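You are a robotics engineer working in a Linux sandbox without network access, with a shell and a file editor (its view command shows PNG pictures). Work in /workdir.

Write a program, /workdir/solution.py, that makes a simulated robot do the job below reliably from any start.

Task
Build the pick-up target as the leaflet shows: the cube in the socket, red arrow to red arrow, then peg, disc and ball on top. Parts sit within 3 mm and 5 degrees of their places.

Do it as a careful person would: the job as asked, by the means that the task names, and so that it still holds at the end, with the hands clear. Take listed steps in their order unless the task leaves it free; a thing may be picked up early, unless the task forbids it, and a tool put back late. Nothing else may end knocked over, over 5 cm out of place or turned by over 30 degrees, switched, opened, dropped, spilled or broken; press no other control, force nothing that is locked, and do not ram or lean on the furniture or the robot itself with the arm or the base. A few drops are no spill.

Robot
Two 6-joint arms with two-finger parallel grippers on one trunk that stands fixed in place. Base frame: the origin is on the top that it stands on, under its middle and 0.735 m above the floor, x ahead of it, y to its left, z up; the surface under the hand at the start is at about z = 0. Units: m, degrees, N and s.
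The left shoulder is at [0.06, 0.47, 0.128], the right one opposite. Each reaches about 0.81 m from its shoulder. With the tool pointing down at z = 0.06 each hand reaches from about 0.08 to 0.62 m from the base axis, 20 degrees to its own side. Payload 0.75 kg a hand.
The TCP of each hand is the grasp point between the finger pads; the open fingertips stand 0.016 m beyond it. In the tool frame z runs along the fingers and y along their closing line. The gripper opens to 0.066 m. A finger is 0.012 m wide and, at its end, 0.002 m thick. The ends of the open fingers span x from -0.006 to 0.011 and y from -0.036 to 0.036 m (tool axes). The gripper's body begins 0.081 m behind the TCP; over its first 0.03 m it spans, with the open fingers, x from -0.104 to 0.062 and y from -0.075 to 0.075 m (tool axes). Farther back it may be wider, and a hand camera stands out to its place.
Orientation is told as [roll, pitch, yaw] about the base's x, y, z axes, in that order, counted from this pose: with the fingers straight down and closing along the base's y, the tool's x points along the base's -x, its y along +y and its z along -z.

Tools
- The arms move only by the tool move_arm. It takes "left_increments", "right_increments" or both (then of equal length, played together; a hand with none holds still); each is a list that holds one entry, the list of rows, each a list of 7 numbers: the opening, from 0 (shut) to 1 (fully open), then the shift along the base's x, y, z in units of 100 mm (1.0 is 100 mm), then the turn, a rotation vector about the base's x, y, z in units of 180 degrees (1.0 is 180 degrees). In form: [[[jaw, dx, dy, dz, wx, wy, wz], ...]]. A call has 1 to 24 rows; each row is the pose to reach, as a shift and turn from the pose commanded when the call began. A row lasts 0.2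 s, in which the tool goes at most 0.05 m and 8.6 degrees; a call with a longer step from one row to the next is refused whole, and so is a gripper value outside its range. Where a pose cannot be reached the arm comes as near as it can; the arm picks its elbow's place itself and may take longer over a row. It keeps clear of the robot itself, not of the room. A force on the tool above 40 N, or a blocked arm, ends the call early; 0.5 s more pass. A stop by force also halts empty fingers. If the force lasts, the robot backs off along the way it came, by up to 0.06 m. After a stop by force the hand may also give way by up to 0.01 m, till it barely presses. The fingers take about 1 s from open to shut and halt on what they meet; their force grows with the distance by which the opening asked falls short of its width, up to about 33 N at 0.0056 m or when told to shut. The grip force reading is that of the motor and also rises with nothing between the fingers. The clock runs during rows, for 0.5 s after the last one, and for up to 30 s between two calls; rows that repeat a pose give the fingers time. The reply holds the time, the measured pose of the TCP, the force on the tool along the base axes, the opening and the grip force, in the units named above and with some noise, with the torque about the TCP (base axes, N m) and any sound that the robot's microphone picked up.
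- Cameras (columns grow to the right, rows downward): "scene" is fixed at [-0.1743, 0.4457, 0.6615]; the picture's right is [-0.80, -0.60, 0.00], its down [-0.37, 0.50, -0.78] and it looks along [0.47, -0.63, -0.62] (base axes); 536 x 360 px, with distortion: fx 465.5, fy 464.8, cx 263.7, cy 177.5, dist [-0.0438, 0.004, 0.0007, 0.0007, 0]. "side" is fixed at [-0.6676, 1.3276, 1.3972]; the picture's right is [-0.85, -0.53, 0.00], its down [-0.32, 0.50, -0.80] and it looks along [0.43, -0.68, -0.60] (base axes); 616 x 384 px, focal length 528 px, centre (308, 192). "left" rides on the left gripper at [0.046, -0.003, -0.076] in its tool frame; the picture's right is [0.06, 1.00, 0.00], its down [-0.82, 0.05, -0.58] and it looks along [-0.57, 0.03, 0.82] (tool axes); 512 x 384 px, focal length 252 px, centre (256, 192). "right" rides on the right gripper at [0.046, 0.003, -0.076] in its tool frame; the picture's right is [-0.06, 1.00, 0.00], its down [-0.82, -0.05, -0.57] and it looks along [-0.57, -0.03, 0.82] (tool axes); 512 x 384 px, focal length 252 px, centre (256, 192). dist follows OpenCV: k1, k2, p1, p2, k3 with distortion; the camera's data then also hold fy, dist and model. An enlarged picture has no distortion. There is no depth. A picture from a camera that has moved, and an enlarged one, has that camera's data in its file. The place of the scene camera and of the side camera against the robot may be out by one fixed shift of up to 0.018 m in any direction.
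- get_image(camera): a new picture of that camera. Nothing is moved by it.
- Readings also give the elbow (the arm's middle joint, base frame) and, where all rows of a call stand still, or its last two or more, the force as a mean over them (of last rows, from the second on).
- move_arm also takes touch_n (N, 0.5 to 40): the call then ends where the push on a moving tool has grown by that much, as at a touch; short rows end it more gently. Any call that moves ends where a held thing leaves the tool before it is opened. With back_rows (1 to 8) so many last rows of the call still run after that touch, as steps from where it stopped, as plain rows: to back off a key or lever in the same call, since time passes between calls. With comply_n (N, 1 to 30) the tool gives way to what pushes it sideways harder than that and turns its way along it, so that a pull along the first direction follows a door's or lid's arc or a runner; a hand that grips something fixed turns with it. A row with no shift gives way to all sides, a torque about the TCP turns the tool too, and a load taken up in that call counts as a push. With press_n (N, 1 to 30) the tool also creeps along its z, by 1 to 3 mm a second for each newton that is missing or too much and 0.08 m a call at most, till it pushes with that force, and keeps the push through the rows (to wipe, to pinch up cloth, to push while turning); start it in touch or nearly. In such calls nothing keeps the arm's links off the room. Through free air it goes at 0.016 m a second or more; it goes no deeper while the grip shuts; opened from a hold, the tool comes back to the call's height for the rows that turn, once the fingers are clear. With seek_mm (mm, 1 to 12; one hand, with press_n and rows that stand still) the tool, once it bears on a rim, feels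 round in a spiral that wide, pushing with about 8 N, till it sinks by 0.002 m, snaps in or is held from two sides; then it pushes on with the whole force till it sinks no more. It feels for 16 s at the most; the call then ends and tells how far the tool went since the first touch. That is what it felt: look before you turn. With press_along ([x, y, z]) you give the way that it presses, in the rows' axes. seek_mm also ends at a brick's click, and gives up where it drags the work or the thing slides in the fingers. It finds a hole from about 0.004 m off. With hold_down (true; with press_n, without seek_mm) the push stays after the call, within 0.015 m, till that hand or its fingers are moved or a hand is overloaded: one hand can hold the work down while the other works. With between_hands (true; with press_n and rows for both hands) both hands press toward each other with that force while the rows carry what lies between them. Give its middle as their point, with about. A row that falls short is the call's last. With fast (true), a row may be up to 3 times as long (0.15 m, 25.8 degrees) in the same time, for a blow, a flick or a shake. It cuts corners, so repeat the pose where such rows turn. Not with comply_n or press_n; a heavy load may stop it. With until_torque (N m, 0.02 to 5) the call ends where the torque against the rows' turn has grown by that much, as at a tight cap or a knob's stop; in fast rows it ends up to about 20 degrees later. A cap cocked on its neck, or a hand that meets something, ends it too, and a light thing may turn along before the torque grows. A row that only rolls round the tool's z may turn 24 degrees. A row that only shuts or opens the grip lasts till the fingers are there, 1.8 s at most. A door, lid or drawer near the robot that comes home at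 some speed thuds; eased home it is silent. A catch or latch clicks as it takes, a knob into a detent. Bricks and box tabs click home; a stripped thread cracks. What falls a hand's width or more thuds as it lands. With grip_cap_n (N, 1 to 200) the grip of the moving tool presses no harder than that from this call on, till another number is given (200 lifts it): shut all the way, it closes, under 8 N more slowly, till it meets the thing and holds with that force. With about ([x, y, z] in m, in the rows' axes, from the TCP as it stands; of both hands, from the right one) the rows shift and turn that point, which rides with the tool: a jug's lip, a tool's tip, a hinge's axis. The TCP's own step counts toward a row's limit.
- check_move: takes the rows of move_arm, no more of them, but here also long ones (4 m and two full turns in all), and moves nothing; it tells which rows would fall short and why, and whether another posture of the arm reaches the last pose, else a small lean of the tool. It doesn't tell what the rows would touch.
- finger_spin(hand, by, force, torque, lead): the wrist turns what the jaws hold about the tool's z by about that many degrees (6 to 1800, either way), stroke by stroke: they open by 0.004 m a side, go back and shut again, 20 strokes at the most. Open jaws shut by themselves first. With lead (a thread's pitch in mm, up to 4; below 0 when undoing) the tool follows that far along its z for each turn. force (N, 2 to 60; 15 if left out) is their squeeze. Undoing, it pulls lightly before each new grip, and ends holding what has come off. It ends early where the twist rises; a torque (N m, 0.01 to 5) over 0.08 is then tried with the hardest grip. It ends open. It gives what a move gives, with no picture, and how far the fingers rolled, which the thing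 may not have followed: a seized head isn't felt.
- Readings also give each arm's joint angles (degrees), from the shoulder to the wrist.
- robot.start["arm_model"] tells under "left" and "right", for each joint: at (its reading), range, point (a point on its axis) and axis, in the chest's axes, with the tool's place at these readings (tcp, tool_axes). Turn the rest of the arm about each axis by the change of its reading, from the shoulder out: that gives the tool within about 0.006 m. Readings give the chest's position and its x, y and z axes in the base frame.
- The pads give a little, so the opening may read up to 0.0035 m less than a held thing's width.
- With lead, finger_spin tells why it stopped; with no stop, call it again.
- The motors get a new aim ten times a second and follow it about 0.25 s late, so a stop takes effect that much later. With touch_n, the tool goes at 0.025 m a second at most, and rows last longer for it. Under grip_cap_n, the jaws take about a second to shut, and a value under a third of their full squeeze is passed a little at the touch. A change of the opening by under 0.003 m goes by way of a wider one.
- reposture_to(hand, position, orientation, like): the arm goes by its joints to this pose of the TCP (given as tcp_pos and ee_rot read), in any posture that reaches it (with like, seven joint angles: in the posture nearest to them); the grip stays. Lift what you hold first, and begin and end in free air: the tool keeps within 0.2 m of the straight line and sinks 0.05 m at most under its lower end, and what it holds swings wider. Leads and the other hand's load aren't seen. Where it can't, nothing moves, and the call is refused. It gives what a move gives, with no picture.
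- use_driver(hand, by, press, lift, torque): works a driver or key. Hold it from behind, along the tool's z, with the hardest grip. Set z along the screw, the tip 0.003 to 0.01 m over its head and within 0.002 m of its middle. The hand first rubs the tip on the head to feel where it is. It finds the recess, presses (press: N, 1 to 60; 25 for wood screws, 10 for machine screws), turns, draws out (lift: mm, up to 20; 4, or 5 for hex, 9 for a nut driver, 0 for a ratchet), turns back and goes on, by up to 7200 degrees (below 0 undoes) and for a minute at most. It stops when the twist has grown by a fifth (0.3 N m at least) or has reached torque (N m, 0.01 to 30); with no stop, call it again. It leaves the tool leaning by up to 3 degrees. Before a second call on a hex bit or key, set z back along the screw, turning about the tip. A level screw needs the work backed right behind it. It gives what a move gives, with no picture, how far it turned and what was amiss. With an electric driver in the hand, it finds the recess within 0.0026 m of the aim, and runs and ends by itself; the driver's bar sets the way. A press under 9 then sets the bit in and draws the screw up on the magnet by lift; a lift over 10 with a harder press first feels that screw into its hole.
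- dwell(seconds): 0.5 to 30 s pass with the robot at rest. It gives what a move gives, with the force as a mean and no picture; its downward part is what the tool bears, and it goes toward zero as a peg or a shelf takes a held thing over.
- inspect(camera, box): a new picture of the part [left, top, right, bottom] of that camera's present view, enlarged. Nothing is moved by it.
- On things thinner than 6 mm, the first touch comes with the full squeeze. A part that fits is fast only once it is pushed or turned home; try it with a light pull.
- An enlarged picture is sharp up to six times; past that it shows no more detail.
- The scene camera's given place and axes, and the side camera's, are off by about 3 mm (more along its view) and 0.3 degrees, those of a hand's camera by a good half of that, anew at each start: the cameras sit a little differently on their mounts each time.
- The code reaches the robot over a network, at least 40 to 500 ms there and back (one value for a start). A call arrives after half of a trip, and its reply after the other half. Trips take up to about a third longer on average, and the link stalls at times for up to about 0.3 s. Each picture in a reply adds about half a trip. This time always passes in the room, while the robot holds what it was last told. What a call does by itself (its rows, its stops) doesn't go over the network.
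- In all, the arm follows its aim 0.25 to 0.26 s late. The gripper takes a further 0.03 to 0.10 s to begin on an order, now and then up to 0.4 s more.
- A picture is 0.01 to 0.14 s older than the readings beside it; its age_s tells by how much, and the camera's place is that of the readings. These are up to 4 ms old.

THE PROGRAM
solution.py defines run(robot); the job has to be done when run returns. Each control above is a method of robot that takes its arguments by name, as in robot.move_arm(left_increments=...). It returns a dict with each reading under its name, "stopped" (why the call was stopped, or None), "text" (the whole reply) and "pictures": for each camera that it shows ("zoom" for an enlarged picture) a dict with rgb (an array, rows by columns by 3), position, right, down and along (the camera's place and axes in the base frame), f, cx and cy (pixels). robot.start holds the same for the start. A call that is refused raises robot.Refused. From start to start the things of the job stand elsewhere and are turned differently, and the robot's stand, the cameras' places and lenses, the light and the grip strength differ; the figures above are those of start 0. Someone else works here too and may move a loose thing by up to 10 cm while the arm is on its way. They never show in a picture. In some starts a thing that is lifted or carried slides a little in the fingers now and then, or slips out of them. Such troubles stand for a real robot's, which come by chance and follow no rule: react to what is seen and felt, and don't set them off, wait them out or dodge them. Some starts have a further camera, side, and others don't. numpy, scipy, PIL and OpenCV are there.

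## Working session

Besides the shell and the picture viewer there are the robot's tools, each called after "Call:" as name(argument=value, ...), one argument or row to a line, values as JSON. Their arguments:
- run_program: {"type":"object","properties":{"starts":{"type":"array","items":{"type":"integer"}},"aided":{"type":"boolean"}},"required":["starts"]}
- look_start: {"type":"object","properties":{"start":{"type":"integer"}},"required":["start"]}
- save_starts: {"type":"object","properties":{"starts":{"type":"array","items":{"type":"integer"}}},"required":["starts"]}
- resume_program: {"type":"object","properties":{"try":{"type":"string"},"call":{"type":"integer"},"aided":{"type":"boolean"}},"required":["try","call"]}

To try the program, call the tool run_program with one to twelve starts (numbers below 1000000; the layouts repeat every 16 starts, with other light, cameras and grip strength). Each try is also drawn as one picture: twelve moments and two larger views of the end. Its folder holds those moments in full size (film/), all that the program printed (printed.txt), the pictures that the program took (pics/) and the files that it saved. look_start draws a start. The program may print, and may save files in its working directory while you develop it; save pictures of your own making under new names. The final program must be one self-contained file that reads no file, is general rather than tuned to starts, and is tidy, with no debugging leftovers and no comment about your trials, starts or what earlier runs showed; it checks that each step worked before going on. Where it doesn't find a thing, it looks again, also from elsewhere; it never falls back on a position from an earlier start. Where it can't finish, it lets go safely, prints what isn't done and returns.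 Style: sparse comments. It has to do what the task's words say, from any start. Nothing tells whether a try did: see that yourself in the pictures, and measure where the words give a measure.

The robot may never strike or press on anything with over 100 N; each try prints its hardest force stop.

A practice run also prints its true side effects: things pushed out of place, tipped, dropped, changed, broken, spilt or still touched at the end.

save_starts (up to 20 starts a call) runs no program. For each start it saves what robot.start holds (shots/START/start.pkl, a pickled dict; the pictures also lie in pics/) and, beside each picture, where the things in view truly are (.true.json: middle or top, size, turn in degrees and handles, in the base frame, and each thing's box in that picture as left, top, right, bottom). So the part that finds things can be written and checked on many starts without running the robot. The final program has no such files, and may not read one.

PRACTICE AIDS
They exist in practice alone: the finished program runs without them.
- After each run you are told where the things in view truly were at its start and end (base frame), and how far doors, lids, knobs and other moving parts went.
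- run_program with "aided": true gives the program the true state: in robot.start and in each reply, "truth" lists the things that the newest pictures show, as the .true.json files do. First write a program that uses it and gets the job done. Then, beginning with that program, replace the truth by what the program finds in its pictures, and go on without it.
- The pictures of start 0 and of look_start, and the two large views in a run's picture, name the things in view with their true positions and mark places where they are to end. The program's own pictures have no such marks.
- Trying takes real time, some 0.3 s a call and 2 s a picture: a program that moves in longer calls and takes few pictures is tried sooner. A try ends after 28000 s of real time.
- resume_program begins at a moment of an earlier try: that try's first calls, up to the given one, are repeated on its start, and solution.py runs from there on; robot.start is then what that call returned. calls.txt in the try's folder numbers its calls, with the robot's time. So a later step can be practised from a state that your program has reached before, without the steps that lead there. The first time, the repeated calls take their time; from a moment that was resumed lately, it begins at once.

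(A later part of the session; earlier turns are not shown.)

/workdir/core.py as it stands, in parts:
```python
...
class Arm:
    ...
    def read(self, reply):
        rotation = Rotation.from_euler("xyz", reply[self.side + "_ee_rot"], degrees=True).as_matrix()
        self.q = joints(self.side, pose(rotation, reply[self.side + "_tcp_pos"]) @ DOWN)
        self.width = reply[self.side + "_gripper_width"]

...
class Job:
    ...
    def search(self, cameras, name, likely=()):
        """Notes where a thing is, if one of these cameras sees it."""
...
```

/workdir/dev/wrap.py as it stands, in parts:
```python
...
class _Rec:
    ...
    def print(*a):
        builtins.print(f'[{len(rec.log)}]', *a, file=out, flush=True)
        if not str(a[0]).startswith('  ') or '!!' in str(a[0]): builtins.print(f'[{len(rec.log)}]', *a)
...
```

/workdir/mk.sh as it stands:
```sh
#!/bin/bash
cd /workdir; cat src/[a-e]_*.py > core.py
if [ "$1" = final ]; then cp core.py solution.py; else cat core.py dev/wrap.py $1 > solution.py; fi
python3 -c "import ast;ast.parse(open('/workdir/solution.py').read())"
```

Call:
run_program(
  starts=[1006,1001,2009,2014,2025,2030,3003,3013,3021,3033,3047,3055],
  aided=true,
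)

```text
start 1006: the program ran to its end; ended at 234 s after 192 calls; force stops 0; side effects: none; picture: runs/025_start1006/film.png
truly, at the start (base frame, m): drilled cube middle [0.345, -0.045, 0.025], turned -25.0 degrees; round peg middle [0.255, -0.112, 0.048], turned 90.0 degrees; cup disc middle [0.306, 0.2, 0.013], turned 46.0 degrees; hard ball middle [0.387, -0.192, 0.025], turned -60.0 degrees; leaflet middle [0.502, 0.065, 0.133], turned -90.0 degrees; tennis ball middle [0.565, -0.35, 0.033], turned -90.0 degrees; clipboard middle [0.365, -0.47, 0.009], turned -93.0 degrees
truly, at the end (base frame, m): drilled cube middle [0.245, 0.051, 0.033], turned -90.0 degrees; round peg middle [0.245, 0.051, 0.07], turned 101.0 degrees; cup disc middle [0.245, 0.05, 0.109], turned 27.0 degrees; hard ball middle [0.245, 0.05, 0.143], turned -58.0 degrees; clipboard middle [0.365, -0.47, 0.009], turned -93.0 degrees; camera middle [0.535, 0.55, 0.044], turned -65.0 degrees; tennis ball middle [0.565, -0.35, 0.033], turned -90.0 degrees; leaflet middle [0.502, 0.065, 0.133], turned -90.0 degrees
[65] plan cube right cost 0.2 tilt 8 
[97] plan peg right cost 0.1 tilt 8 
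[130] plan disc left cost 0.0 tilt 8 
[164] plan ball right cost 0.5 tilt 0 
[192] Cube, peg, disc and ball sit in their places.
[192] cpu 17 sim 233.8

start 1001: the program ran to its end; ended at 211 s after 190 calls; force stops 0; side effects: none; picture: runs/025_start1001/film.png
truly, at the start (base frame, m): drilled cube middle [0.181, 0.118, 0.025], turned -147.0 degrees; round peg middle [0.305, -0.162, 0.048], turned 90.0 degrees; cup disc middle [0.326, 0.129, 0.013], turned 110.0 degrees; hard ball middle [0.314, -0.103, 0.025], turned -17.0 degrees; leaflet middle [0.55, 0.007, 0.133], turned -89.0 degrees; tennis ball middle [0.615, -0.4, 0.033], turned -90.0 degrees; clipboard middle [0.415, -0.52, 0.009], turned -93.0 degrees
truly, at the end (base frame, m): drilled cube middle [0.295, 0.0, 0.033], turned -90.0 degrees; round peg middle [0.295, 0.0, 0.07], turned 94.0 degrees; cup disc middle [0.295, 0.0, 0.109], turned 95.0 degrees; hard ball middle [0.295, 0.0, 0.143], turned -16.0 degrees; clipboard middle [0.415, -0.52, 0.009], turned -93.0 degrees; camera middle [0.585, 0.5, 0.044], turned -65.0 degrees; tennis ball middle [0.615, -0.4, 0.033], turned -90.0 degrees
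[55] plan cube left cost 0.2 tilt 8 
[62] The cube is not where it was
[67] plan cube left cost 0.2 tilt 8 
[100] plan peg right cost 0.0 tilt 8 
[129] plan disc left cost 0.1 tilt 8 
[163] plan ball right cost 0.3 tilt 0 
[190] Cube, peg, disc and ball sit in their places.
[190] cpu 17 sim 211.3

start 2009: the program ran to its end; ended at 215 s after 183 calls; force stops 0; side effects: none; picture: runs/025_start2009/film.png
truly, at the start (base frame, m): drilled cube middle [0.181, 0.118, 0.025], turned -147.0 degrees; round peg middle [0.305, -0.162, 0.048], turned 90.0 degrees; cup disc middle [0.326, 0.129, 0.013], turned 110.0 degrees; hard ball middle [0.314, -0.103, 0.025], turned -17.0 degrees; leaflet middle [0.55, 0.007, 0.133], turned -89.0 degrees; tennis ball middle [0.615, -0.4, 0.033], turned -90.0 degrees; clipboard middle [0.415, -0.52, 0.009], turned -93.0 degrees
truly, at the end (base frame, m): drilled cube middle [0.295, 0.0, 0.033], turned -90.0 degrees; round peg middle [0.295, 0.0, 0.07], turned 106.0 degrees; cup disc middle [0.295, 0.001, 0.109], turned 78.0 degrees; hard ball middle [0.295, 0.001, 0.143], turned -17.0 degrees; clipboard middle [0.415, -0.52, 0.009], turned -93.0 degrees; tennis ball middle [0.615, -0.4, 0.033], turned -90.0 degrees
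[52] plan cube left cost 0.2 tilt 8 
[82] plan peg right cost 0.0 tilt 8 
[114] plan disc left cost 0.0 tilt 8 
[121] The disc is not where it was
[125] plan disc left cost 0.0 tilt 8 
[156] plan ball right cost 0.3 tilt 0 
[183] Cube, peg, disc and ball sit in their places.
[183] cpu 17 sim 215.2

start 2014: the program ran to its end; ended at 234 s after 187 calls; force stops 0; side effects: none; picture: runs/025_start2014/film.png
truly, at the start (base frame, m): drilled cube middle [0.345, -0.045, 0.025], turned -25.0 degrees; round peg middle [0.255, -0.112, 0.048], turned 90.0 degrees; cup disc middle [0.306, 0.2, 0.013], turned 46.0 degrees; hard ball middle [0.387, -0.192, 0.025], turned -60.0 degrees; leaflet middle [0.502, 0.065, 0.133], turned -90.0 degrees; tennis ball middle [0.565, -0.35, 0.033], turned -90.0 degrees; clipboard middle [0.365, -0.47, 0.009], turned -93.0 degrees
truly, at the end (base frame, m): drilled cube middle [0.245, 0.05, 0.033], turned -90.0 degrees; round peg middle [0.245, 0.05, 0.07], turned 111.0 degrees; cup disc middle [0.245, 0.05, 0.109], turned 33.0 degrees; hard ball middle [0.245, 0.05, 0.143], turned -58.0 degrees; clipboard middle [0.365, -0.47, 0.009], turned -93.0 degrees; camera middle [0.535, 0.55, 0.044], turned -65.0 degrees; tennis ball middle [0.565, -0.35, 0.033], turned -90.0 degrees; leaflet middle [0.502, 0.065, 0.133], turned -90.0 degrees
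[54] plan cube right cost 0.2 tilt 8 
[71] lower cube [0.76 1.57 0.62] [-2.  -7.3  3.3]
[78] lower cube [-0.06  0.38 -1.57] [ -3.6 -13.   -1.9]
[98] plan peg right cost 0.1 tilt 8 
[129] plan disc left cost 0.0 tilt 8 
[159] plan ball right cost 0.5 tilt 0 
[187] Cube, peg, disc and ball sit in their places.
[187] cpu 17 sim 233.8

start 2025: the program ran to its end; ended at 206 s after 172 calls; force stops 0; side effects: none; picture: runs/025_start2025/film.png
truly, at the start (base frame, m): drilled cube middle [0.181, 0.118, 0.025], turned -147.0 degrees; round peg middle [0.305, -0.162, 0.048], turned 90.0 degrees; cup disc middle [0.326, 0.129, 0.013], turned 110.0 degrees; hard ball middle [0.314, -0.103, 0.025], turned -17.0 degrees; leaflet middle [0.55, 0.007, 0.133], turned -89.0 degrees; tennis ball middle [0.615, -0.4, 0.033], turned -90.0 degrees
truly, at the end (base frame, m): drilled cube middle [0.295, 0.0, 0.033], turned -90.0 degrees; round peg middle [0.295, -0.001, 0.07], turned 100.0 degrees; cup disc middle [0.295, 0.0, 0.109], turned 95.0 degrees; hard ball middle [0.295, 0.0, 0.143], turned -17.0 degrees; clipboard middle [0.415, -0.52, 0.009], turned -93.0 degrees; camera middle [0.585, 0.5, 0.044], turned -65.0 degrees; tennis ball middle [0.615, -0.4, 0.033], turned -90.0 degrees
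[53] plan cube left cost 0.2 tilt 8 
[84] plan peg right cost 0.0 tilt 8 
[115] plan disc left cost 0.0 tilt 8 
[145] plan ball right cost 0.3 tilt 0 
[172] Cube, peg, disc and ball sit in their places.
[172] cpu 16 sim 205.9

start 2030: the program ran to its end; ended at 246 s after 212 calls; force stops 0; side effects: none; picture: runs/025_start2030/film.png
truly, at the start (base frame, m): drilled cube middle [0.345, -0.045, 0.025], turned -25.0 degrees; round peg middle [0.255, -0.112, 0.048], turned 90.0 degrees; cup disc middle [0.306, 0.2, 0.013], turned 46.0 degrees; hard ball middle [0.387, -0.192, 0.025], turned -60.0 degrees; leaflet middle [0.502, 0.065, 0.133], turned -90.0 degrees; tennis ball middle [0.565, -0.35, 0.033], turned -90.0 degrees; clipboard middle [0.365, -0.47, 0.009], turned -93.0 degrees
truly, at the end (base frame, m): drilled cube middle [0.245, 0.05, 0.033], turned -90.0 degrees; round peg middle [0.245, 0.051, 0.07], turned 97.0 degrees; cup disc middle [0.245, 0.051, 0.109], turned 25.0 degrees; hard ball middle [0.245, 0.051, 0.143], turned -57.0 degrees; clipboard middle [0.365, -0.47, 0.009], turned -93.0 degrees; camera middle [0.535, 0.55, 0.044], turned -65.0 degrees; tennis ball middle [0.565, -0.35, 0.033], turned -90.0 degrees; leaflet middle [0.502, 0.065, 0.133], turned -90.0 degrees
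[66] plan cube right cost 0.2 tilt 8 
[83] lower cube [-0.93 -0.42 -0.64] [ 0.5 -0.5  5.8]
[102] plan peg right cost 0.1 tilt 8 
[124] lower peg [ 0.56  0.53 -2.94] [0.5 1.5 3.4]
[144] plan disc left cost 0.0 tilt 8 
[183] plan ball right cost 0.5 tilt 0 
[212] Cube, peg, disc and ball sit in their places.
[212] cpu 18 sim 245.4

start 3003: the program ran to its end; ended at 302 s after 209 calls; force stops 0; side effects: none; picture: runs/025_start3003/film.png
truly, at the start (base frame, m): drilled cube middle [0.337, -0.117, 0.025], turned -163.0 degrees; round peg middle [0.255, -0.262, 0.048], turned 90.0 degrees; cup disc middle [0.244, -0.005, 0.013], turned 55.0 degrees; hard ball middle [0.235, -0.418, 0.025], turned 88.0 degrees; camera middle [0.535, 0.4, 0.044], turned -65.0 degrees; clipboard middle [0.365, -0.62, 0.009], turned -93.0 degrees; tennis ball middle [0.565, -0.5, 0.033], turned -90.0 degrees; leaflet middle [0.486, -0.111, 0.133], turned -92.0 degrees
truly, at the end (base frame, m): drilled cube middle [0.245, -0.099, 0.033], turned -90.0 degrees; round peg middle [0.245, -0.1, 0.07], turned 112.0 degrees; cup disc middle [0.245, -0.1, 0.109], turned 59.0 degrees; hard ball middle [0.245, -0.1, 0.143], turned 147.0 degrees; camera middle [0.535, 0.4, 0.044], turned -65.0 degrees; clipboard middle [0.365, -0.62, 0.009], turned -93.0 degrees; tennis ball middle [0.565, -0.5, 0.033], turned -90.0 degrees; leaflet middle [0.486, -0.111, 0.133], turned -92.0 degrees
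[55] plan cube right cost 0.1 tilt 8 
[65]    !! stopped in row 8 (right hand): the held thing left the tool; the commanded pose is now the measured one []
[65] The cube slipped out of the fingers
[74] plan cube right cost 0.3 tilt 5 
[93] lower cube [0.79 3.1  0.6 ] [-2.6 -4.7 13.4]
[113] plan peg right cost 0.0 tilt 8 
[144] plan disc right cost 0.0 tilt 8 
[179] plan ball right cost 0.2 tilt 0 
[209] Cube, peg, disc and ball sit in their places.
[209] cpu 18 sim 301.3

start 3013: the program ran to its end; ended at 261 s after 183 calls; force stops 0; side effects: none; picture: runs/025_start3013/film.png
truly, at the start (base frame, m): drilled cube middle [0.284, 0.254, 0.025], turned 102.0 degrees; round peg middle [0.255, -0.212, 0.048], turned 90.0 degrees; cup disc middle [0.129, -0.065, 0.013], turned 157.0 degrees; hard ball middle [0.187, -0.337, 0.025], turned -62.0 degrees; leaflet middle [0.429, -0.131, 0.133], turned -80.0 degrees; tennis ball middle [0.565, -0.45, 0.033], turned -90.0 degrees; clipboard middle [0.365, -0.57, 0.009], turned -93.0 degrees
truly, at the end (base frame, m): drilled cube middle [0.245, -0.05, 0.033], turned -90.0 degrees; round peg middle [0.245, -0.05, 0.07], turned 112.0 degrees; cup disc middle [0.245, -0.05, 0.109], turned 112.0 degrees; hard ball middle [0.245, -0.05, 0.143], turned -33.0 degrees; clipboard middle [0.365, -0.57, 0.009], turned -93.0 degrees; camera middle [0.535, 0.45, 0.044], turned -65.0 degrees; tennis ball middle [0.565, -0.45, 0.033], turned -90.0 degrees; leaflet middle [0.429, -0.131, 0.133], turned -80.0 degrees
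[53] plan cube left cost 0.5 tilt 8 
[85] plan peg right cost 0.0 tilt 8 
[124] plan disc right cost 0.1 tilt 8 
[154] plan ball right cost 0.2 tilt 0 
[183] Cube, peg, disc and ball sit in their places.
[183] cpu 16 sim 260.3

start 3021: the program ran to its end; ended at 248 s after 197 calls; force stops 0; side effects: none; picture: runs/025_start3021/film.png
truly, at the start (base frame, m): drilled cube middle [0.251, 0.241, 0.025], turned -94.0 degrees; round peg middle [0.255, -0.062, 0.048], turned 90.0 degrees; cup disc middle [0.221, 0.308, 0.013], turned -93.0 degrees; hard ball middle [0.235, 0.16, 0.033], turned -4.0 degrees; clipboard middle [0.365, -0.42, 0.009], turned -93.0 degrees; tennis ball middle [0.565, -0.3, 0.033], turned -90.0 degrees; leaflet middle [0.433, 0.127, 0.133], turned -94.0 degrees; camera middle [0.535, 0.6, 0.044], turned -65.0 degrees
truly, at the end (base frame, m): drilled cube middle [0.245, 0.1, 0.033], turned -90.0 degrees; round peg middle [0.245, 0.1, 0.07], turned 105.0 degrees; cup disc middle [0.245, 0.1, 0.109], turned -109.0 degrees; hard ball middle [0.245, 0.1, 0.143], turned 27.0 degrees; clipboard middle [0.365, -0.42, 0.009], turned -93.0 degrees; camera middle [0.535, 0.6, 0.044], turned -65.0 degrees; tennis ball middle [0.565, -0.3, 0.033], turned -90.0 degrees; leaflet middle [0.433, 0.127, 0.133], turned -94.0 degrees
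[59] plan cube left cost 0.1 tilt 8 
[76] lower cube [ 0.63 -0.75  0.37] [-6.7 10.  10.6]
[97] plan peg left cost 0.2 tilt 8 
[130] plan disc left cost 0.0 tilt 8 
[168] plan ball left cost 1.2 tilt 22 
[197] Cube, peg, disc and ball sit in their places.
[197] cpu 19 sim 247.8

start 3033: the program ran to its end; ended at 212 s after 175 calls; force stops 0; side effects: none; picture: runs/025_start3033/film.png
truly, at the start (base frame, m): drilled cube middle [0.181, 0.118, 0.025], turned -147.0 degrees; round peg middle [0.305, -0.162, 0.048], turned 90.0 degrees; cup disc middle [0.326, 0.129, 0.013], turned 110.0 degrees; hard ball middle [0.314, -0.103, 0.025], turned -17.0 degrees; leaflet middle [0.55, 0.007, 0.133], turned -89.0 degrees
truly, at the end (base frame, m): drilled cube middle [0.295, 0.0, 0.033], turned -90.0 degrees; round peg middle [0.295, 0.001, 0.07], turned 94.0 degrees; cup disc middle [0.296, 0.0, 0.109], turned 102.0 degrees; hard ball middle [0.296, 0.0, 0.143], turned -17.0 degrees; clipboard middle [0.415, -0.52, 0.009], turned -93.0 degrees; camera middle [0.585, 0.5, 0.044], turned -65.0 degrees; tennis ball middle [0.615, -0.4, 0.033], turned -90.0 degrees
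[54] plan cube left cost 0.2 tilt 8 
[83] plan peg right cost 0.0 tilt 8 
[115] plan disc left cost 0.0 tilt 8 
[147] plan ball right cost 0.4 tilt 0 
[175] Cube, peg, disc and ball sit in their places.
[175] cpu 16 sim 211.7

start 3047: the program ran to its end; ended at 251 s after 177 calls; force stops 0; side effects: none; picture: runs/025_start3047/film.png
truly, at the start (base frame, m): drilled cube middle [0.078, 0.188, 0.025], turned 66.0 degrees; round peg middle [0.205, -0.112, 0.048], turned 90.0 degrees; cup disc middle [0.201, 0.285, 0.013], turned -112.0 degrees; hard ball middle [0.119, -0.091, 0.025], turned 137.0 degrees; leaflet middle [0.417, 0.148, 0.133], turned -85.0 degrees; camera middle [0.485, 0.55, 0.044], turned -65.0 degrees
truly, at the end (base frame, m): drilled cube middle [0.195, 0.05, 0.033], turned -90.0 degrees; round peg middle [0.195, 0.05, 0.07], turned 82.0 degrees; cup disc middle [0.195, 0.05, 0.109], turned -143.0 degrees; hard ball middle [0.195, 0.05, 0.143], turned 138.0 degrees; clipboard middle [0.315, -0.47, 0.009], turned -93.0 degrees; camera middle [0.485, 0.55, 0.044], turned -65.0 degrees; tennis ball middle [0.515, -0.35, 0.033], turned -90.0 degrees; leaflet middle [0.417, 0.148, 0.133], turned -85.0 degrees
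[53] plan cube left cost 0.5 tilt 8 
[86] plan peg right cost 0.0 tilt 8 
[117] plan disc left cost 0.0 tilt 8 
[148] plan ball left cost 0.3 tilt 8 
[177] Cube, peg, disc and ball sit in their places.
[177] cpu 16 sim 250.4

start 3055: the program ran to its end; ended at 210 s after 186 calls; force stops 0; side effects: none; picture: runs/025_start3055/film.png
truly, at the start (base frame, m): drilled cube middle [0.264, 0.214, 0.025], turned -39.0 degrees; round peg middle [0.305, -0.062, 0.048], turned 90.0 degrees; cup disc middle [0.074, 0.199, 0.013], turned 53.0 degrees; hard ball middle [0.344, -0.189, 0.025], turned 55.0 degrees; leaflet middle [0.471, 0.123, 0.133], turned -85.0 degrees; tennis ball middle [0.615, -0.3, 0.033], turned -90.0 degrees; clipboard middle [0.415, -0.42, 0.009], turned -93.0 degrees
truly, at the end (base frame, m): drilled cube middle [0.295, 0.1, 0.033], turned -90.0 degrees; round peg middle [0.295, 0.1, 0.07], turned 94.0 degrees; cup disc middle [0.295, 0.1, 0.109], turned 87.0 degrees; hard ball middle [0.295, 0.1, 0.143], turned 72.0 degrees; clipboard middle [0.415, -0.42, 0.009], turned -93.0 degrees; camera middle [0.585, 0.6, 0.044], turned -65.0 degrees; tennis ball middle [0.615, -0.3, 0.033], turned -90.0 degrees; leaflet middle [0.471, 0.123, 0.133], turned -85.0 degrees
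[65] plan cube left cost 0.1 tilt 8 
[96] plan peg left cost 0.3 tilt 15 
[128] plan disc left cost 0.0 tilt 8 
[158] plan ball right cost 1.1 tilt 0 
[186] Cube, peg, disc and ball sit in their places.
[186] cpu 17 sim 209.6
```

```bash
cd /workdir && ./mk.sh final && cat > dev/audit.py <<'E'
import glob,re,sys,numpy as np
np.set_printoptions(precision=1,suppress=True,linewidth=200)
V=lambda s:np.array(s.split(),float)
seat={n:[] for n in('cube','peg','disc','ball')}; leaf=[]; holder=[]
for d in sorted(glob.glob('/workdir/runs/0*')):
    r=d.split('/')[-1]
    if r[:3]<sys.argv[1]: continue
    try: ls=open(d+'/detail.txt').read().split('\n')
    except Exception: continue
    last={}; cal=False; t=' '.join(ls)
    m=re.search(r'calib .*? (True|False) ',t); holder.append(m and m.group(1)=='True')
    if not holder[-1]: print(r,'no holder')
    for l in ls:
        m=re.match(r'\[(\d+)\]\s+(spot|track) (\w+) (\w+) (?:\(.*?\) )?([\d.]+) seen ([\d.]+) .*?\[([^\]]*)\] tilt (\S+) hd (\S+)(?: \| true \[([^\]]*)\] tilt (\S+) yaw (\S+))?',l)
        if m:
            c,kind,cam,n,sc,seen,p,tilt,hd,tp,tt,ty=m.groups(); p=V(p); last[n]=(p,float(sc))
            if tp and n=='leaflet': leaf.append((*(p-V(tp))[:2],float(hd)-float(ty)-90,float(sc)))
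            elif tp and float(sc)>.55 and float(seen)>.3:
                e=np.linalg.norm(p-V(tp)); flip=n in('disc','cube') and kind=='spot' and abs(float(tilt)-float(tt))>30
                if e>28 or flip: print(r,l[:150])
        m=re.match(r'\[(\d+)\]\s+seated (\w+) (\w+)',l)
        if m and m.group(2)!='cube' and m.group(2) in last:
            n=m.group(2); seat[n].append(last[n][0]-last['cube'][0]-(0,0,dict(peg=37,disc=76,ball=110)[n]))
            if m.group(3)=='False': print(r,l[:100],last[n][1])
for n,v in seat.items():
    if v: v=np.array(v); print(n,len(v),'xy 50/95/max',np.percentile(np.hypot(v[:,0],v[:,1]),(50,95,100)),'z',np.percentile(v[:,2],(0,5,50,95,100)))
leaf=np.array(leaf); print('leaflet',len(leaf),np.percentile(leaf,(0,5,50,95,100),axis=0).T)
E
python3 dev/audit.py 019 | cut -c1-190 | tail -40
```

```text
019_start56 [113]   spot scene peg (False,) 0.63 seen 0.45 marks - [ 271.25 -138.65    8.18] tilt 90.0 hd -0.9 | true [230. -86.  48.] tilt 13 yaw 102.0
019_start59 [140]   spot scene disc (False,) 0.56 seen 1.00 marks - [217.89 -21.85  14.18] tilt 91.2 hd 135.5 | true [215. -14.  17.] tilt 14 yaw 52.0
019_start60 [259] seated ball False [-0.16  0.39 -3.41] 0.8
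022_start82 [17]   spot left cube (False,) 0.94 seen 1.00 marks - [289.25 319.03  11.49] tilt 4.1 hd -142.4 | true [314. 329.  25.] tilt 0 yaw 127.0
024_start1006 [49]   spot scene peg (False,) 0.92 seen 1.00 marks - [ 287.88 -158.51    8.67] tilt 88.9 hd 127.4 | true [ 255. -112.   48.] tilt 0 yaw 90.0
024_start1006 [62]   track scene peg 0.85 seen 0.76 marks - [ 287.63 -157.78    8.71] tilt 89.3 hd -55.2 | true [ 255. -112.   48.] tilt 0 yaw 90.0
024_start1006 [79]   track scene peg 0.85 seen 0.76 marks - [ 287.59 -157.76    8.73] tilt 89.3 hd -55.0 | true [ 255. -112.   48.] tilt 0 yaw 90.0
024_start1006 [114]   track scene peg 0.85 seen 0.76 marks - [ 287.64 -157.81    8.71] tilt 89.3 hd -55.3 | true [ 255. -112.   48.] tilt 0 yaw 90.0
peg 50 xy 50/95/max [0.4 0.8 0.9] z [-0.5 -0.4  0.4  1.1  1.5]
disc 50 xy 50/95/max [0.6 1.1 1.3] z [-2.4 -0.1  0.7  1.2  1.3]
ball 50 xy 50/95/max [0.5 1.2 1.4] z [-3.4 -1.5  0.4  0.9  1.4]
leaflet 66 [[-19.7 -16.1  -0.   15.6  21.3]
 [-18.6 -14.7   1.8  13.3  20.3]
 [ -1.4  -0.8  -0.2   0.4   1.5]
 [  0.5   0.6   0.7   0.9   1. ]]
```

```bash
cd /workdir && cmp core.py solution.py && grep -c -E "_Rec|pickle|truth|open\(" solution.py; md5sum solution.py; cp solution.py final_v2.py
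```

```text
0
f8946b7f978ff619a90a98de6f116674  solution.py
```

Call:
run_program(
  starts=[50000,50001,50002,50003,50004,50005,50006,50007,50008,50009,50010,50011],
)

```text
start 50000: the program ran to its end; ended at 265 s after 191 calls; force stops 0; side effects: none; picture: runs/026_start50000/film.png
truly, at the start (base frame, m): drilled cube middle [0.341, -0.151, 0.025], turned 102.0 degrees; round peg middle [0.255, -0.212, 0.048], turned 90.0 degrees; cup disc middle [0.126, 0.077, 0.013], turned 90.0 degrees; hard ball middle [0.258, -0.153, 0.025], turned -176.0 degrees; leaflet middle [0.496, -0.056, 0.133], turned -93.0 degrees; tennis ball middle [0.565, -0.45, 0.033], turned -90.0 degrees; clipboard middle [0.365, -0.57, 0.009], turned -93.0 degrees
truly, at the end (base frame, m): drilled cube middle [0.245, -0.05, 0.033], turned -90.0 degrees; round peg middle [0.245, -0.05, 0.07], turned 100.0 degrees; cup disc middle [0.245, -0.05, 0.109], turned 98.0 degrees; hard ball middle [0.245, -0.05, 0.143], turned -176.0 degrees; clipboard middle [0.365, -0.57, 0.009], turned -93.0 degrees; camera middle [0.535, 0.45, 0.044], turned -65.0 degrees; tennis ball middle [0.565, -0.45, 0.033], turned -90.0 degrees; leaflet middle [0.496, -0.056, 0.133], turned -93.0 degrees
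The disc is not where it was
Cube, peg, disc and ball sit in their places.

start 50001: the program ran to its end; ended at 257 s after 194 calls; force stops 0; side effects: none; picture: runs/026_start50001/film.png
truly, at the start (base frame, m): drilled cube middle [0.16, 0.293, 0.025], turned -87.0 degrees; round peg middle [0.205, -0.162, 0.048], turned 90.0 degrees; cup disc middle [0.165, 0.143, 0.013], turned 131.0 degrees; hard ball middle [0.226, -0.066, 0.033], turned 145.0 degrees; leaflet middle [0.437, -0.08, 0.133], turned -94.0 degrees; camera middle [0.485, 0.5, 0.044], turned -65.0 degrees; tennis ball middle [0.515, -0.4, 0.033], turned -90.0 degrees
truly, at the end (base frame, m): drilled cube middle [0.195, 0.0, 0.033], turned -90.0 degrees; round peg middle [0.195, 0.0, 0.07], turned 102.0 degrees; cup disc middle [0.195, 0.0, 0.109], turned 120.0 degrees; hard ball middle [0.195, 0.0, 0.143], turned 145.0 degrees; camera middle [0.485, 0.5, 0.044], turned -65.0 degrees; clipboard middle [0.315, -0.52, 0.009], turned -93.0 degrees; tennis ball middle [0.515, -0.4, 0.033], turned -90.0 degrees; leaflet middle [0.437, -0.08, 0.133], turned -94.0 degrees
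The cube is not where it was
The ball is not seen to sit in its place
Cube, peg, disc and ball sit in their places.

start 50002: the program ran to its end; ended at 234 s after 176 calls; force stops 0; side effects: none; picture: runs/026_start50002/film.png
truly, at the start (base frame, m): drilled cube middle [0.314, 0.329, 0.025], turned 127.0 degrees; round peg middle [0.255, -0.212, 0.048], turned 90.0 degrees; cup disc middle [0.134, 0.183, 0.013], turned -22.0 degrees; hard ball middle [0.333, -0.235, 0.025], turned -139.0 degrees; leaflet middle [0.466, 0.058, 0.133], turned -89.0 degrees; camera middle [0.535, 0.45, 0.044], turned -65.0 degrees
truly, at the end (base frame, m): drilled cube middle [0.246, -0.05, 0.033], turned -90.0 degrees; round peg middle [0.245, -0.049, 0.07], turned 102.0 degrees; cup disc middle [0.245, -0.05, 0.109], turned -24.0 degrees; hard ball middle [0.245, -0.05, 0.143], turned -123.0 degrees; clipboard middle [0.365, -0.57, 0.009], turned -93.0 degrees; camera middle [0.535, 0.45, 0.044], turned -65.0 degrees; tennis ball middle [0.565, -0.45, 0.033], turned -90.0 degrees; leaflet middle [0.466, 0.058, 0.133], turned -89.0 degrees
Cube, peg, disc and ball sit in their places.

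start 50003: the program ran to its end; ended at 223 s after 207 calls; force stops 0; side effects: none; picture: runs/026_start50003/film.png
truly, at the start (base frame, m): drilled cube middle [0.18, -0.083, 0.025], turned -178.0 degrees; round peg middle [0.355, -0.212, 0.048], turned 90.0 degrees; cup disc middle [0.516, 0.295, 0.013], turned 172.0 degrees; hard ball middle [0.326, 0.005, 0.033], turned -158.0 degrees; leaflet middle [0.574, -0.143, 0.133], turned -79.0 degrees
truly, at the end (base frame, m): drilled cube middle [0.345, -0.05, 0.033], turned -90.0 degrees; round peg middle [0.345, -0.05, 0.07], turned 112.0 degrees; cup disc middle [0.345, -0.049, 0.109], turned 138.0 degrees; hard ball middle [0.345, -0.049, 0.143], turned -143.0 degrees; clipboard middle [0.465, -0.57, 0.009], turned -93.0 degrees; camera middle [0.635, 0.45, 0.044], turned -65.0 degrees; tennis ball middle [0.665, -0.45, 0.033], turned -90.0 degrees; leaflet middle [0.574, -0.143, 0.133], turned -79.0 degrees
The cube is not where it was
Cube, peg, disc and ball sit in their places.

start 50004: the program ran to its end; ended at 249 s after 181 calls; force stops 0; side effects: none; picture: runs/026_start50004/film.png
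truly, at the start (base frame, m): drilled cube middle [0.135, -0.026, 0.025], turned -139.0 degrees; round peg middle [0.255, -0.212, 0.048], turned 90.0 degrees; cup disc middle [0.273, -0.139, 0.013], turned -78.0 degrees; hard ball middle [0.327, -0.009, 0.025], turned -14.0 degrees; leaflet middle [0.5, -0.064, 0.133], turned -94.0 degrees; tennis ball middle [0.565, -0.45, 0.033], turned -90.0 degrees; clipboard middle [0.365, -0.57, 0.009], turned -93.0 degrees
truly, at the end (base frame, m): drilled cube middle [0.245, -0.05, 0.033], turned -90.0 degrees; round peg middle [0.245, -0.05, 0.07], turned 100.0 degrees; cup disc middle [0.245, -0.05, 0.109], turned -85.0 degrees; hard ball middle [0.245, -0.05, 0.143], turned -14.0 degrees; clipboard middle [0.365, -0.57, 0.009], turned -93.0 degrees; camera middle [0.535, 0.45, 0.044], turned -65.0 degrees; tennis ball middle [0.565, -0.45, 0.033], turned -90.0 degrees; leaflet middle [0.5, -0.064, 0.133], turned -94.0 degrees
Cube, peg, disc and ball sit in their places.

start 50005: the program ran to its end; ended at 223 s after 198 calls; force stops 0; side effects: none; picture: runs/026_start50005/film.png
truly, at the start (base frame, m): drilled cube middle [0.284, 0.254, 0.025], turned 102.0 degrees; round peg middle [0.255, -0.212, 0.048], turned 90.0 degrees; cup disc middle [0.129, -0.065, 0.013], turned 157.0 degrees; hard ball middle [0.187, -0.337, 0.025], turned -62.0 degrees; leaflet middle [0.429, -0.131, 0.133], turned -80.0 degrees; tennis ball middle [0.565, -0.45, 0.033], turned -90.0 degrees; clipboard middle [0.365, -0.57, 0.009], turned -93.0 degrees
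truly, at the end (base frame, m): drilled cube middle [0.245, -0.05, 0.033], turned -90.0 degrees; round peg middle [0.245, -0.049, 0.07], turned 101.0 degrees; cup disc middle [0.245, -0.049, 0.109], turned 115.0 degrees; hard ball middle [0.245, -0.049, 0.143], turned -32.0 degrees; clipboard middle [0.365, -0.57, 0.009], turned -93.0 degrees; camera middle [0.535, 0.45, 0.044], turned -65.0 degrees; tennis ball middle [0.565, -0.45, 0.033], turned -90.0 degrees; leaflet middle [0.429, -0.131, 0.133], turned -80.0 degrees
The cube is not where it was
Cube, peg, disc and ball sit in their places.

start 50006: the program ran to its end; ended at 320 s after 217 calls; force stops 0; side effects: none; picture: runs/026_start50006/film.png
truly, at the start (base frame, m): drilled cube middle [0.274, 0.252, 0.025], turned 66.0 degrees; round peg middle [0.205, -0.262, 0.048], turned 90.0 degrees; cup disc middle [0.272, -0.206, 0.013], turned -20.0 degrees; hard ball middle [0.173, -0.188, 0.025], turned 11.0 degrees; camera middle [0.485, 0.4, 0.044], turned -65.0 degrees; leaflet middle [0.441, -0.18, 0.133], turned -92.0 degrees; tennis ball middle [0.515, -0.5, 0.033], turned -90.0 degrees; clipboard middle [0.315, -0.62, 0.009], turned -93.0 degrees
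truly, at the end (base frame, m): drilled cube middle [0.195, -0.1, 0.033], turned -90.0 degrees; round peg middle [0.196, -0.1, 0.07], turned 107.0 degrees; cup disc middle [0.195, -0.1, 0.109], turned 0.0 degrees; hard ball middle [0.195, -0.1, 0.143], turned -31.0 degrees; camera middle [0.485, 0.4, 0.044], turned -65.0 degrees; tennis ball middle [0.515, -0.5, 0.033], turned -90.0 degrees; clipboard middle [0.315, -0.62, 0.009], turned -93.0 degrees; leaflet middle [0.441, -0.18, 0.133], turned -92.0 degrees
Cube, peg, disc and ball sit in their places.

start 50007: the program ran to its end; ended at 282 s after 180 calls; force stops 0; side effects: none; picture: runs/026_start50007/film.png
truly, at the start (base frame, m): drilled cube middle [0.078, 0.188, 0.025], turned 66.0 degrees; round peg middle [0.205, -0.112, 0.048], turned 90.0 degrees; cup disc middle [0.202, 0.285, 0.013], turned -112.0 degrees; hard ball middle [0.119, -0.091, 0.025], turned 137.0 degrees; leaflet middle [0.417, 0.147, 0.133], turned -85.0 degrees; camera middle [0.485, 0.55, 0.044], turned -65.0 degrees; tennis ball middle [0.515, -0.35, 0.033], turned -90.0 degrees
truly, at the end (base frame, m): drilled cube middle [0.195, 0.05, 0.033], turned -90.0 degrees; round peg middle [0.196, 0.05, 0.07], turned 119.0 degrees; cup disc middle [0.196, 0.05, 0.109], turned -136.0 degrees; hard ball middle [0.196, 0.05, 0.143], turned 138.0 degrees; clipboard middle [0.315, -0.47, 0.009], turned -93.0 degrees; camera middle [0.485, 0.55, 0.044], turned -65.0 degrees; tennis ball middle [0.515, -0.35, 0.033], turned -90.0 degrees; leaflet middle [0.417, 0.147, 0.133], turned -85.0 degrees
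Cube, peg, disc and ball sit in their places.

start 50008: the program ran to its end; ended at 259 s after 191 calls; force stops 0; side effects: none; picture: runs/026_start50008/film.png
truly, at the start (base frame, m): drilled cube middle [0.162, 0.189, 0.025], turned 94.0 degrees; round peg middle [0.255, -0.212, 0.048], turned 90.0 degrees; cup disc middle [0.247, 0.195, 0.013], turned -7.0 degrees; hard ball middle [0.318, -0.159, 0.025], turned 150.0 degrees; leaflet middle [0.48, -0.077, 0.133], turned -93.0 degrees; tennis ball middle [0.565, -0.45, 0.033], turned -90.0 degrees; clipboard middle [0.365, -0.57, 0.009], turned -93.0 degrees
truly, at the end (base frame, m): drilled cube middle [0.245, -0.05, 0.033], turned -90.0 degrees; round peg middle [0.246, -0.051, 0.07], turned 104.0 degrees; cup disc middle [0.246, -0.051, 0.109], turned -19.0 degrees; hard ball middle [0.246, -0.051, 0.143], turned 180.0 degrees; clipboard middle [0.365, -0.57, 0.009], turned -93.0 degrees; camera middle [0.535, 0.45, 0.044], turned -65.0 degrees; tennis ball middle [0.565, -0.45, 0.033], turned -90.0 degrees; leaflet middle [0.48, -0.077, 0.133], turned -93.0 degrees
Cube, peg, disc and ball sit in their places.

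start 50009: the program ran to its end; ended at 281 s after 236 calls; force stops 0; side effects: none; picture: runs/026_start50009/film.png
truly, at the start (base frame, m): drilled cube middle [0.181, 0.118, 0.025], turned -147.0 degrees; round peg middle [0.305, -0.162, 0.048], turned 90.0 degrees; cup disc middle [0.326, 0.129, 0.013], turned 110.0 degrees; hard ball middle [0.314, -0.103, 0.025], turned -17.0 degrees; leaflet middle [0.55, 0.007, 0.133], turned -89.0 degrees; tennis ball middle [0.615, -0.4, 0.033], turned -90.0 degrees
truly, at the end (base frame, m): drilled cube middle [0.295, 0.0, 0.033], turned -90.0 degrees; round peg middle [0.296, 0.0, 0.07], turned 104.0 degrees; cup disc middle [0.295, 0.001, 0.109], turned 103.0 degrees; hard ball middle [0.295, 0.001, 0.143], turned -16.0 degrees; clipboard middle [0.415, -0.52, 0.009], turned -93.0 degrees; camera middle [0.585, 0.5, 0.044], turned -65.0 degrees; tennis ball middle [0.615, -0.4, 0.033], turned -90.0 degrees
Cube, peg, disc and ball sit in their places.

start 50010: the program ran to its end; ended at 315 s after 185 calls; force stops 0; side effects: none; picture: runs/026_start50010/film.png
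truly, at the start (base frame, m): drilled cube middle [0.278, 0.145, 0.025], turned 174.0 degrees; round peg middle [0.205, -0.212, 0.048], turned 90.0 degrees; cup disc middle [0.182, 0.132, 0.013], turned -136.0 degrees; hard ball middle [0.292, -0.248, 0.025], turned -149.0 degrees; leaflet middle [0.461, -0.025, 0.133], turned -89.0 degrees; tennis ball middle [0.515, -0.45, 0.033], turned -90.0 degrees; camera middle [0.485, 0.45, 0.044], turned -65.0 degrees
truly, at the end (base frame, m): drilled cube middle [0.196, -0.05, 0.033], turned -90.0 degrees; round peg middle [0.196, -0.05, 0.07], turned 96.0 degrees; cup disc middle [0.195, -0.05, 0.109], turned -149.0 degrees; hard ball middle [0.195, -0.05, 0.143], turned -120.0 degrees; camera middle [0.485, 0.45, 0.044], turned -65.0 degrees; tennis ball middle [0.515, -0.45, 0.033], turned -90.0 degrees; clipboard middle [0.315, -0.57, 0.009], turned -93.0 degrees
Cube, peg, disc and ball sit in their places.

start 50011: the program ran to its end; ended at 324 s after 234 calls; force stops 0; side effects: none; picture: runs/026_start50011/film.png
truly, at the start (base frame, m): drilled cube middle [0.337, -0.117, 0.025], turned -163.0 degrees; round peg middle [0.255, -0.262, 0.048], turned 90.0 degrees; cup disc middle [0.244, -0.006, 0.013], turned 55.0 degrees; hard ball middle [0.235, -0.418, 0.025], turned 88.0 degrees; camera middle [0.535, 0.4, 0.044], turned -65.0 degrees; leaflet middle [0.486, -0.112, 0.133], turned -92.0 degrees
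truly, at the end (base frame, m): drilled cube middle [0.245, -0.1, 0.033], turned -90.0 degrees; round peg middle [0.245, -0.1, 0.07], turned 99.0 degrees; cup disc middle [0.246, -0.1, 0.109], turned -4.0 degrees; hard ball middle [0.246, -0.1, 0.143], turned 148.0 degrees; camera middle [0.535, 0.4, 0.044], turned -65.0 degrees; tennis ball middle [0.565, -0.5, 0.033], turned -90.0 degrees; clipboard middle [0.365, -0.62, 0.009], turned -93.0 degrees; leaflet middle [0.486, -0.112, 0.133], turned -92.0 degrees
The cube is not seen to sit in its place
Cube, peg, disc and ball sit in their places.
```

```bash
cd /workdir && md5sum solution.py final_v2.py && wc -l solution.py && ls
```

```text
f8946b7f978ff619a90a98de6f116674  solution.py
f8946b7f978ff619a90a98de6f116674  final_v2.py
1532 solution.py
core.py
dev
final_v1.py
final_v2.py
mk.sh
mont.py
pics
runs
shots
solution.py
src
src_v1
start0
tile.py
v
```

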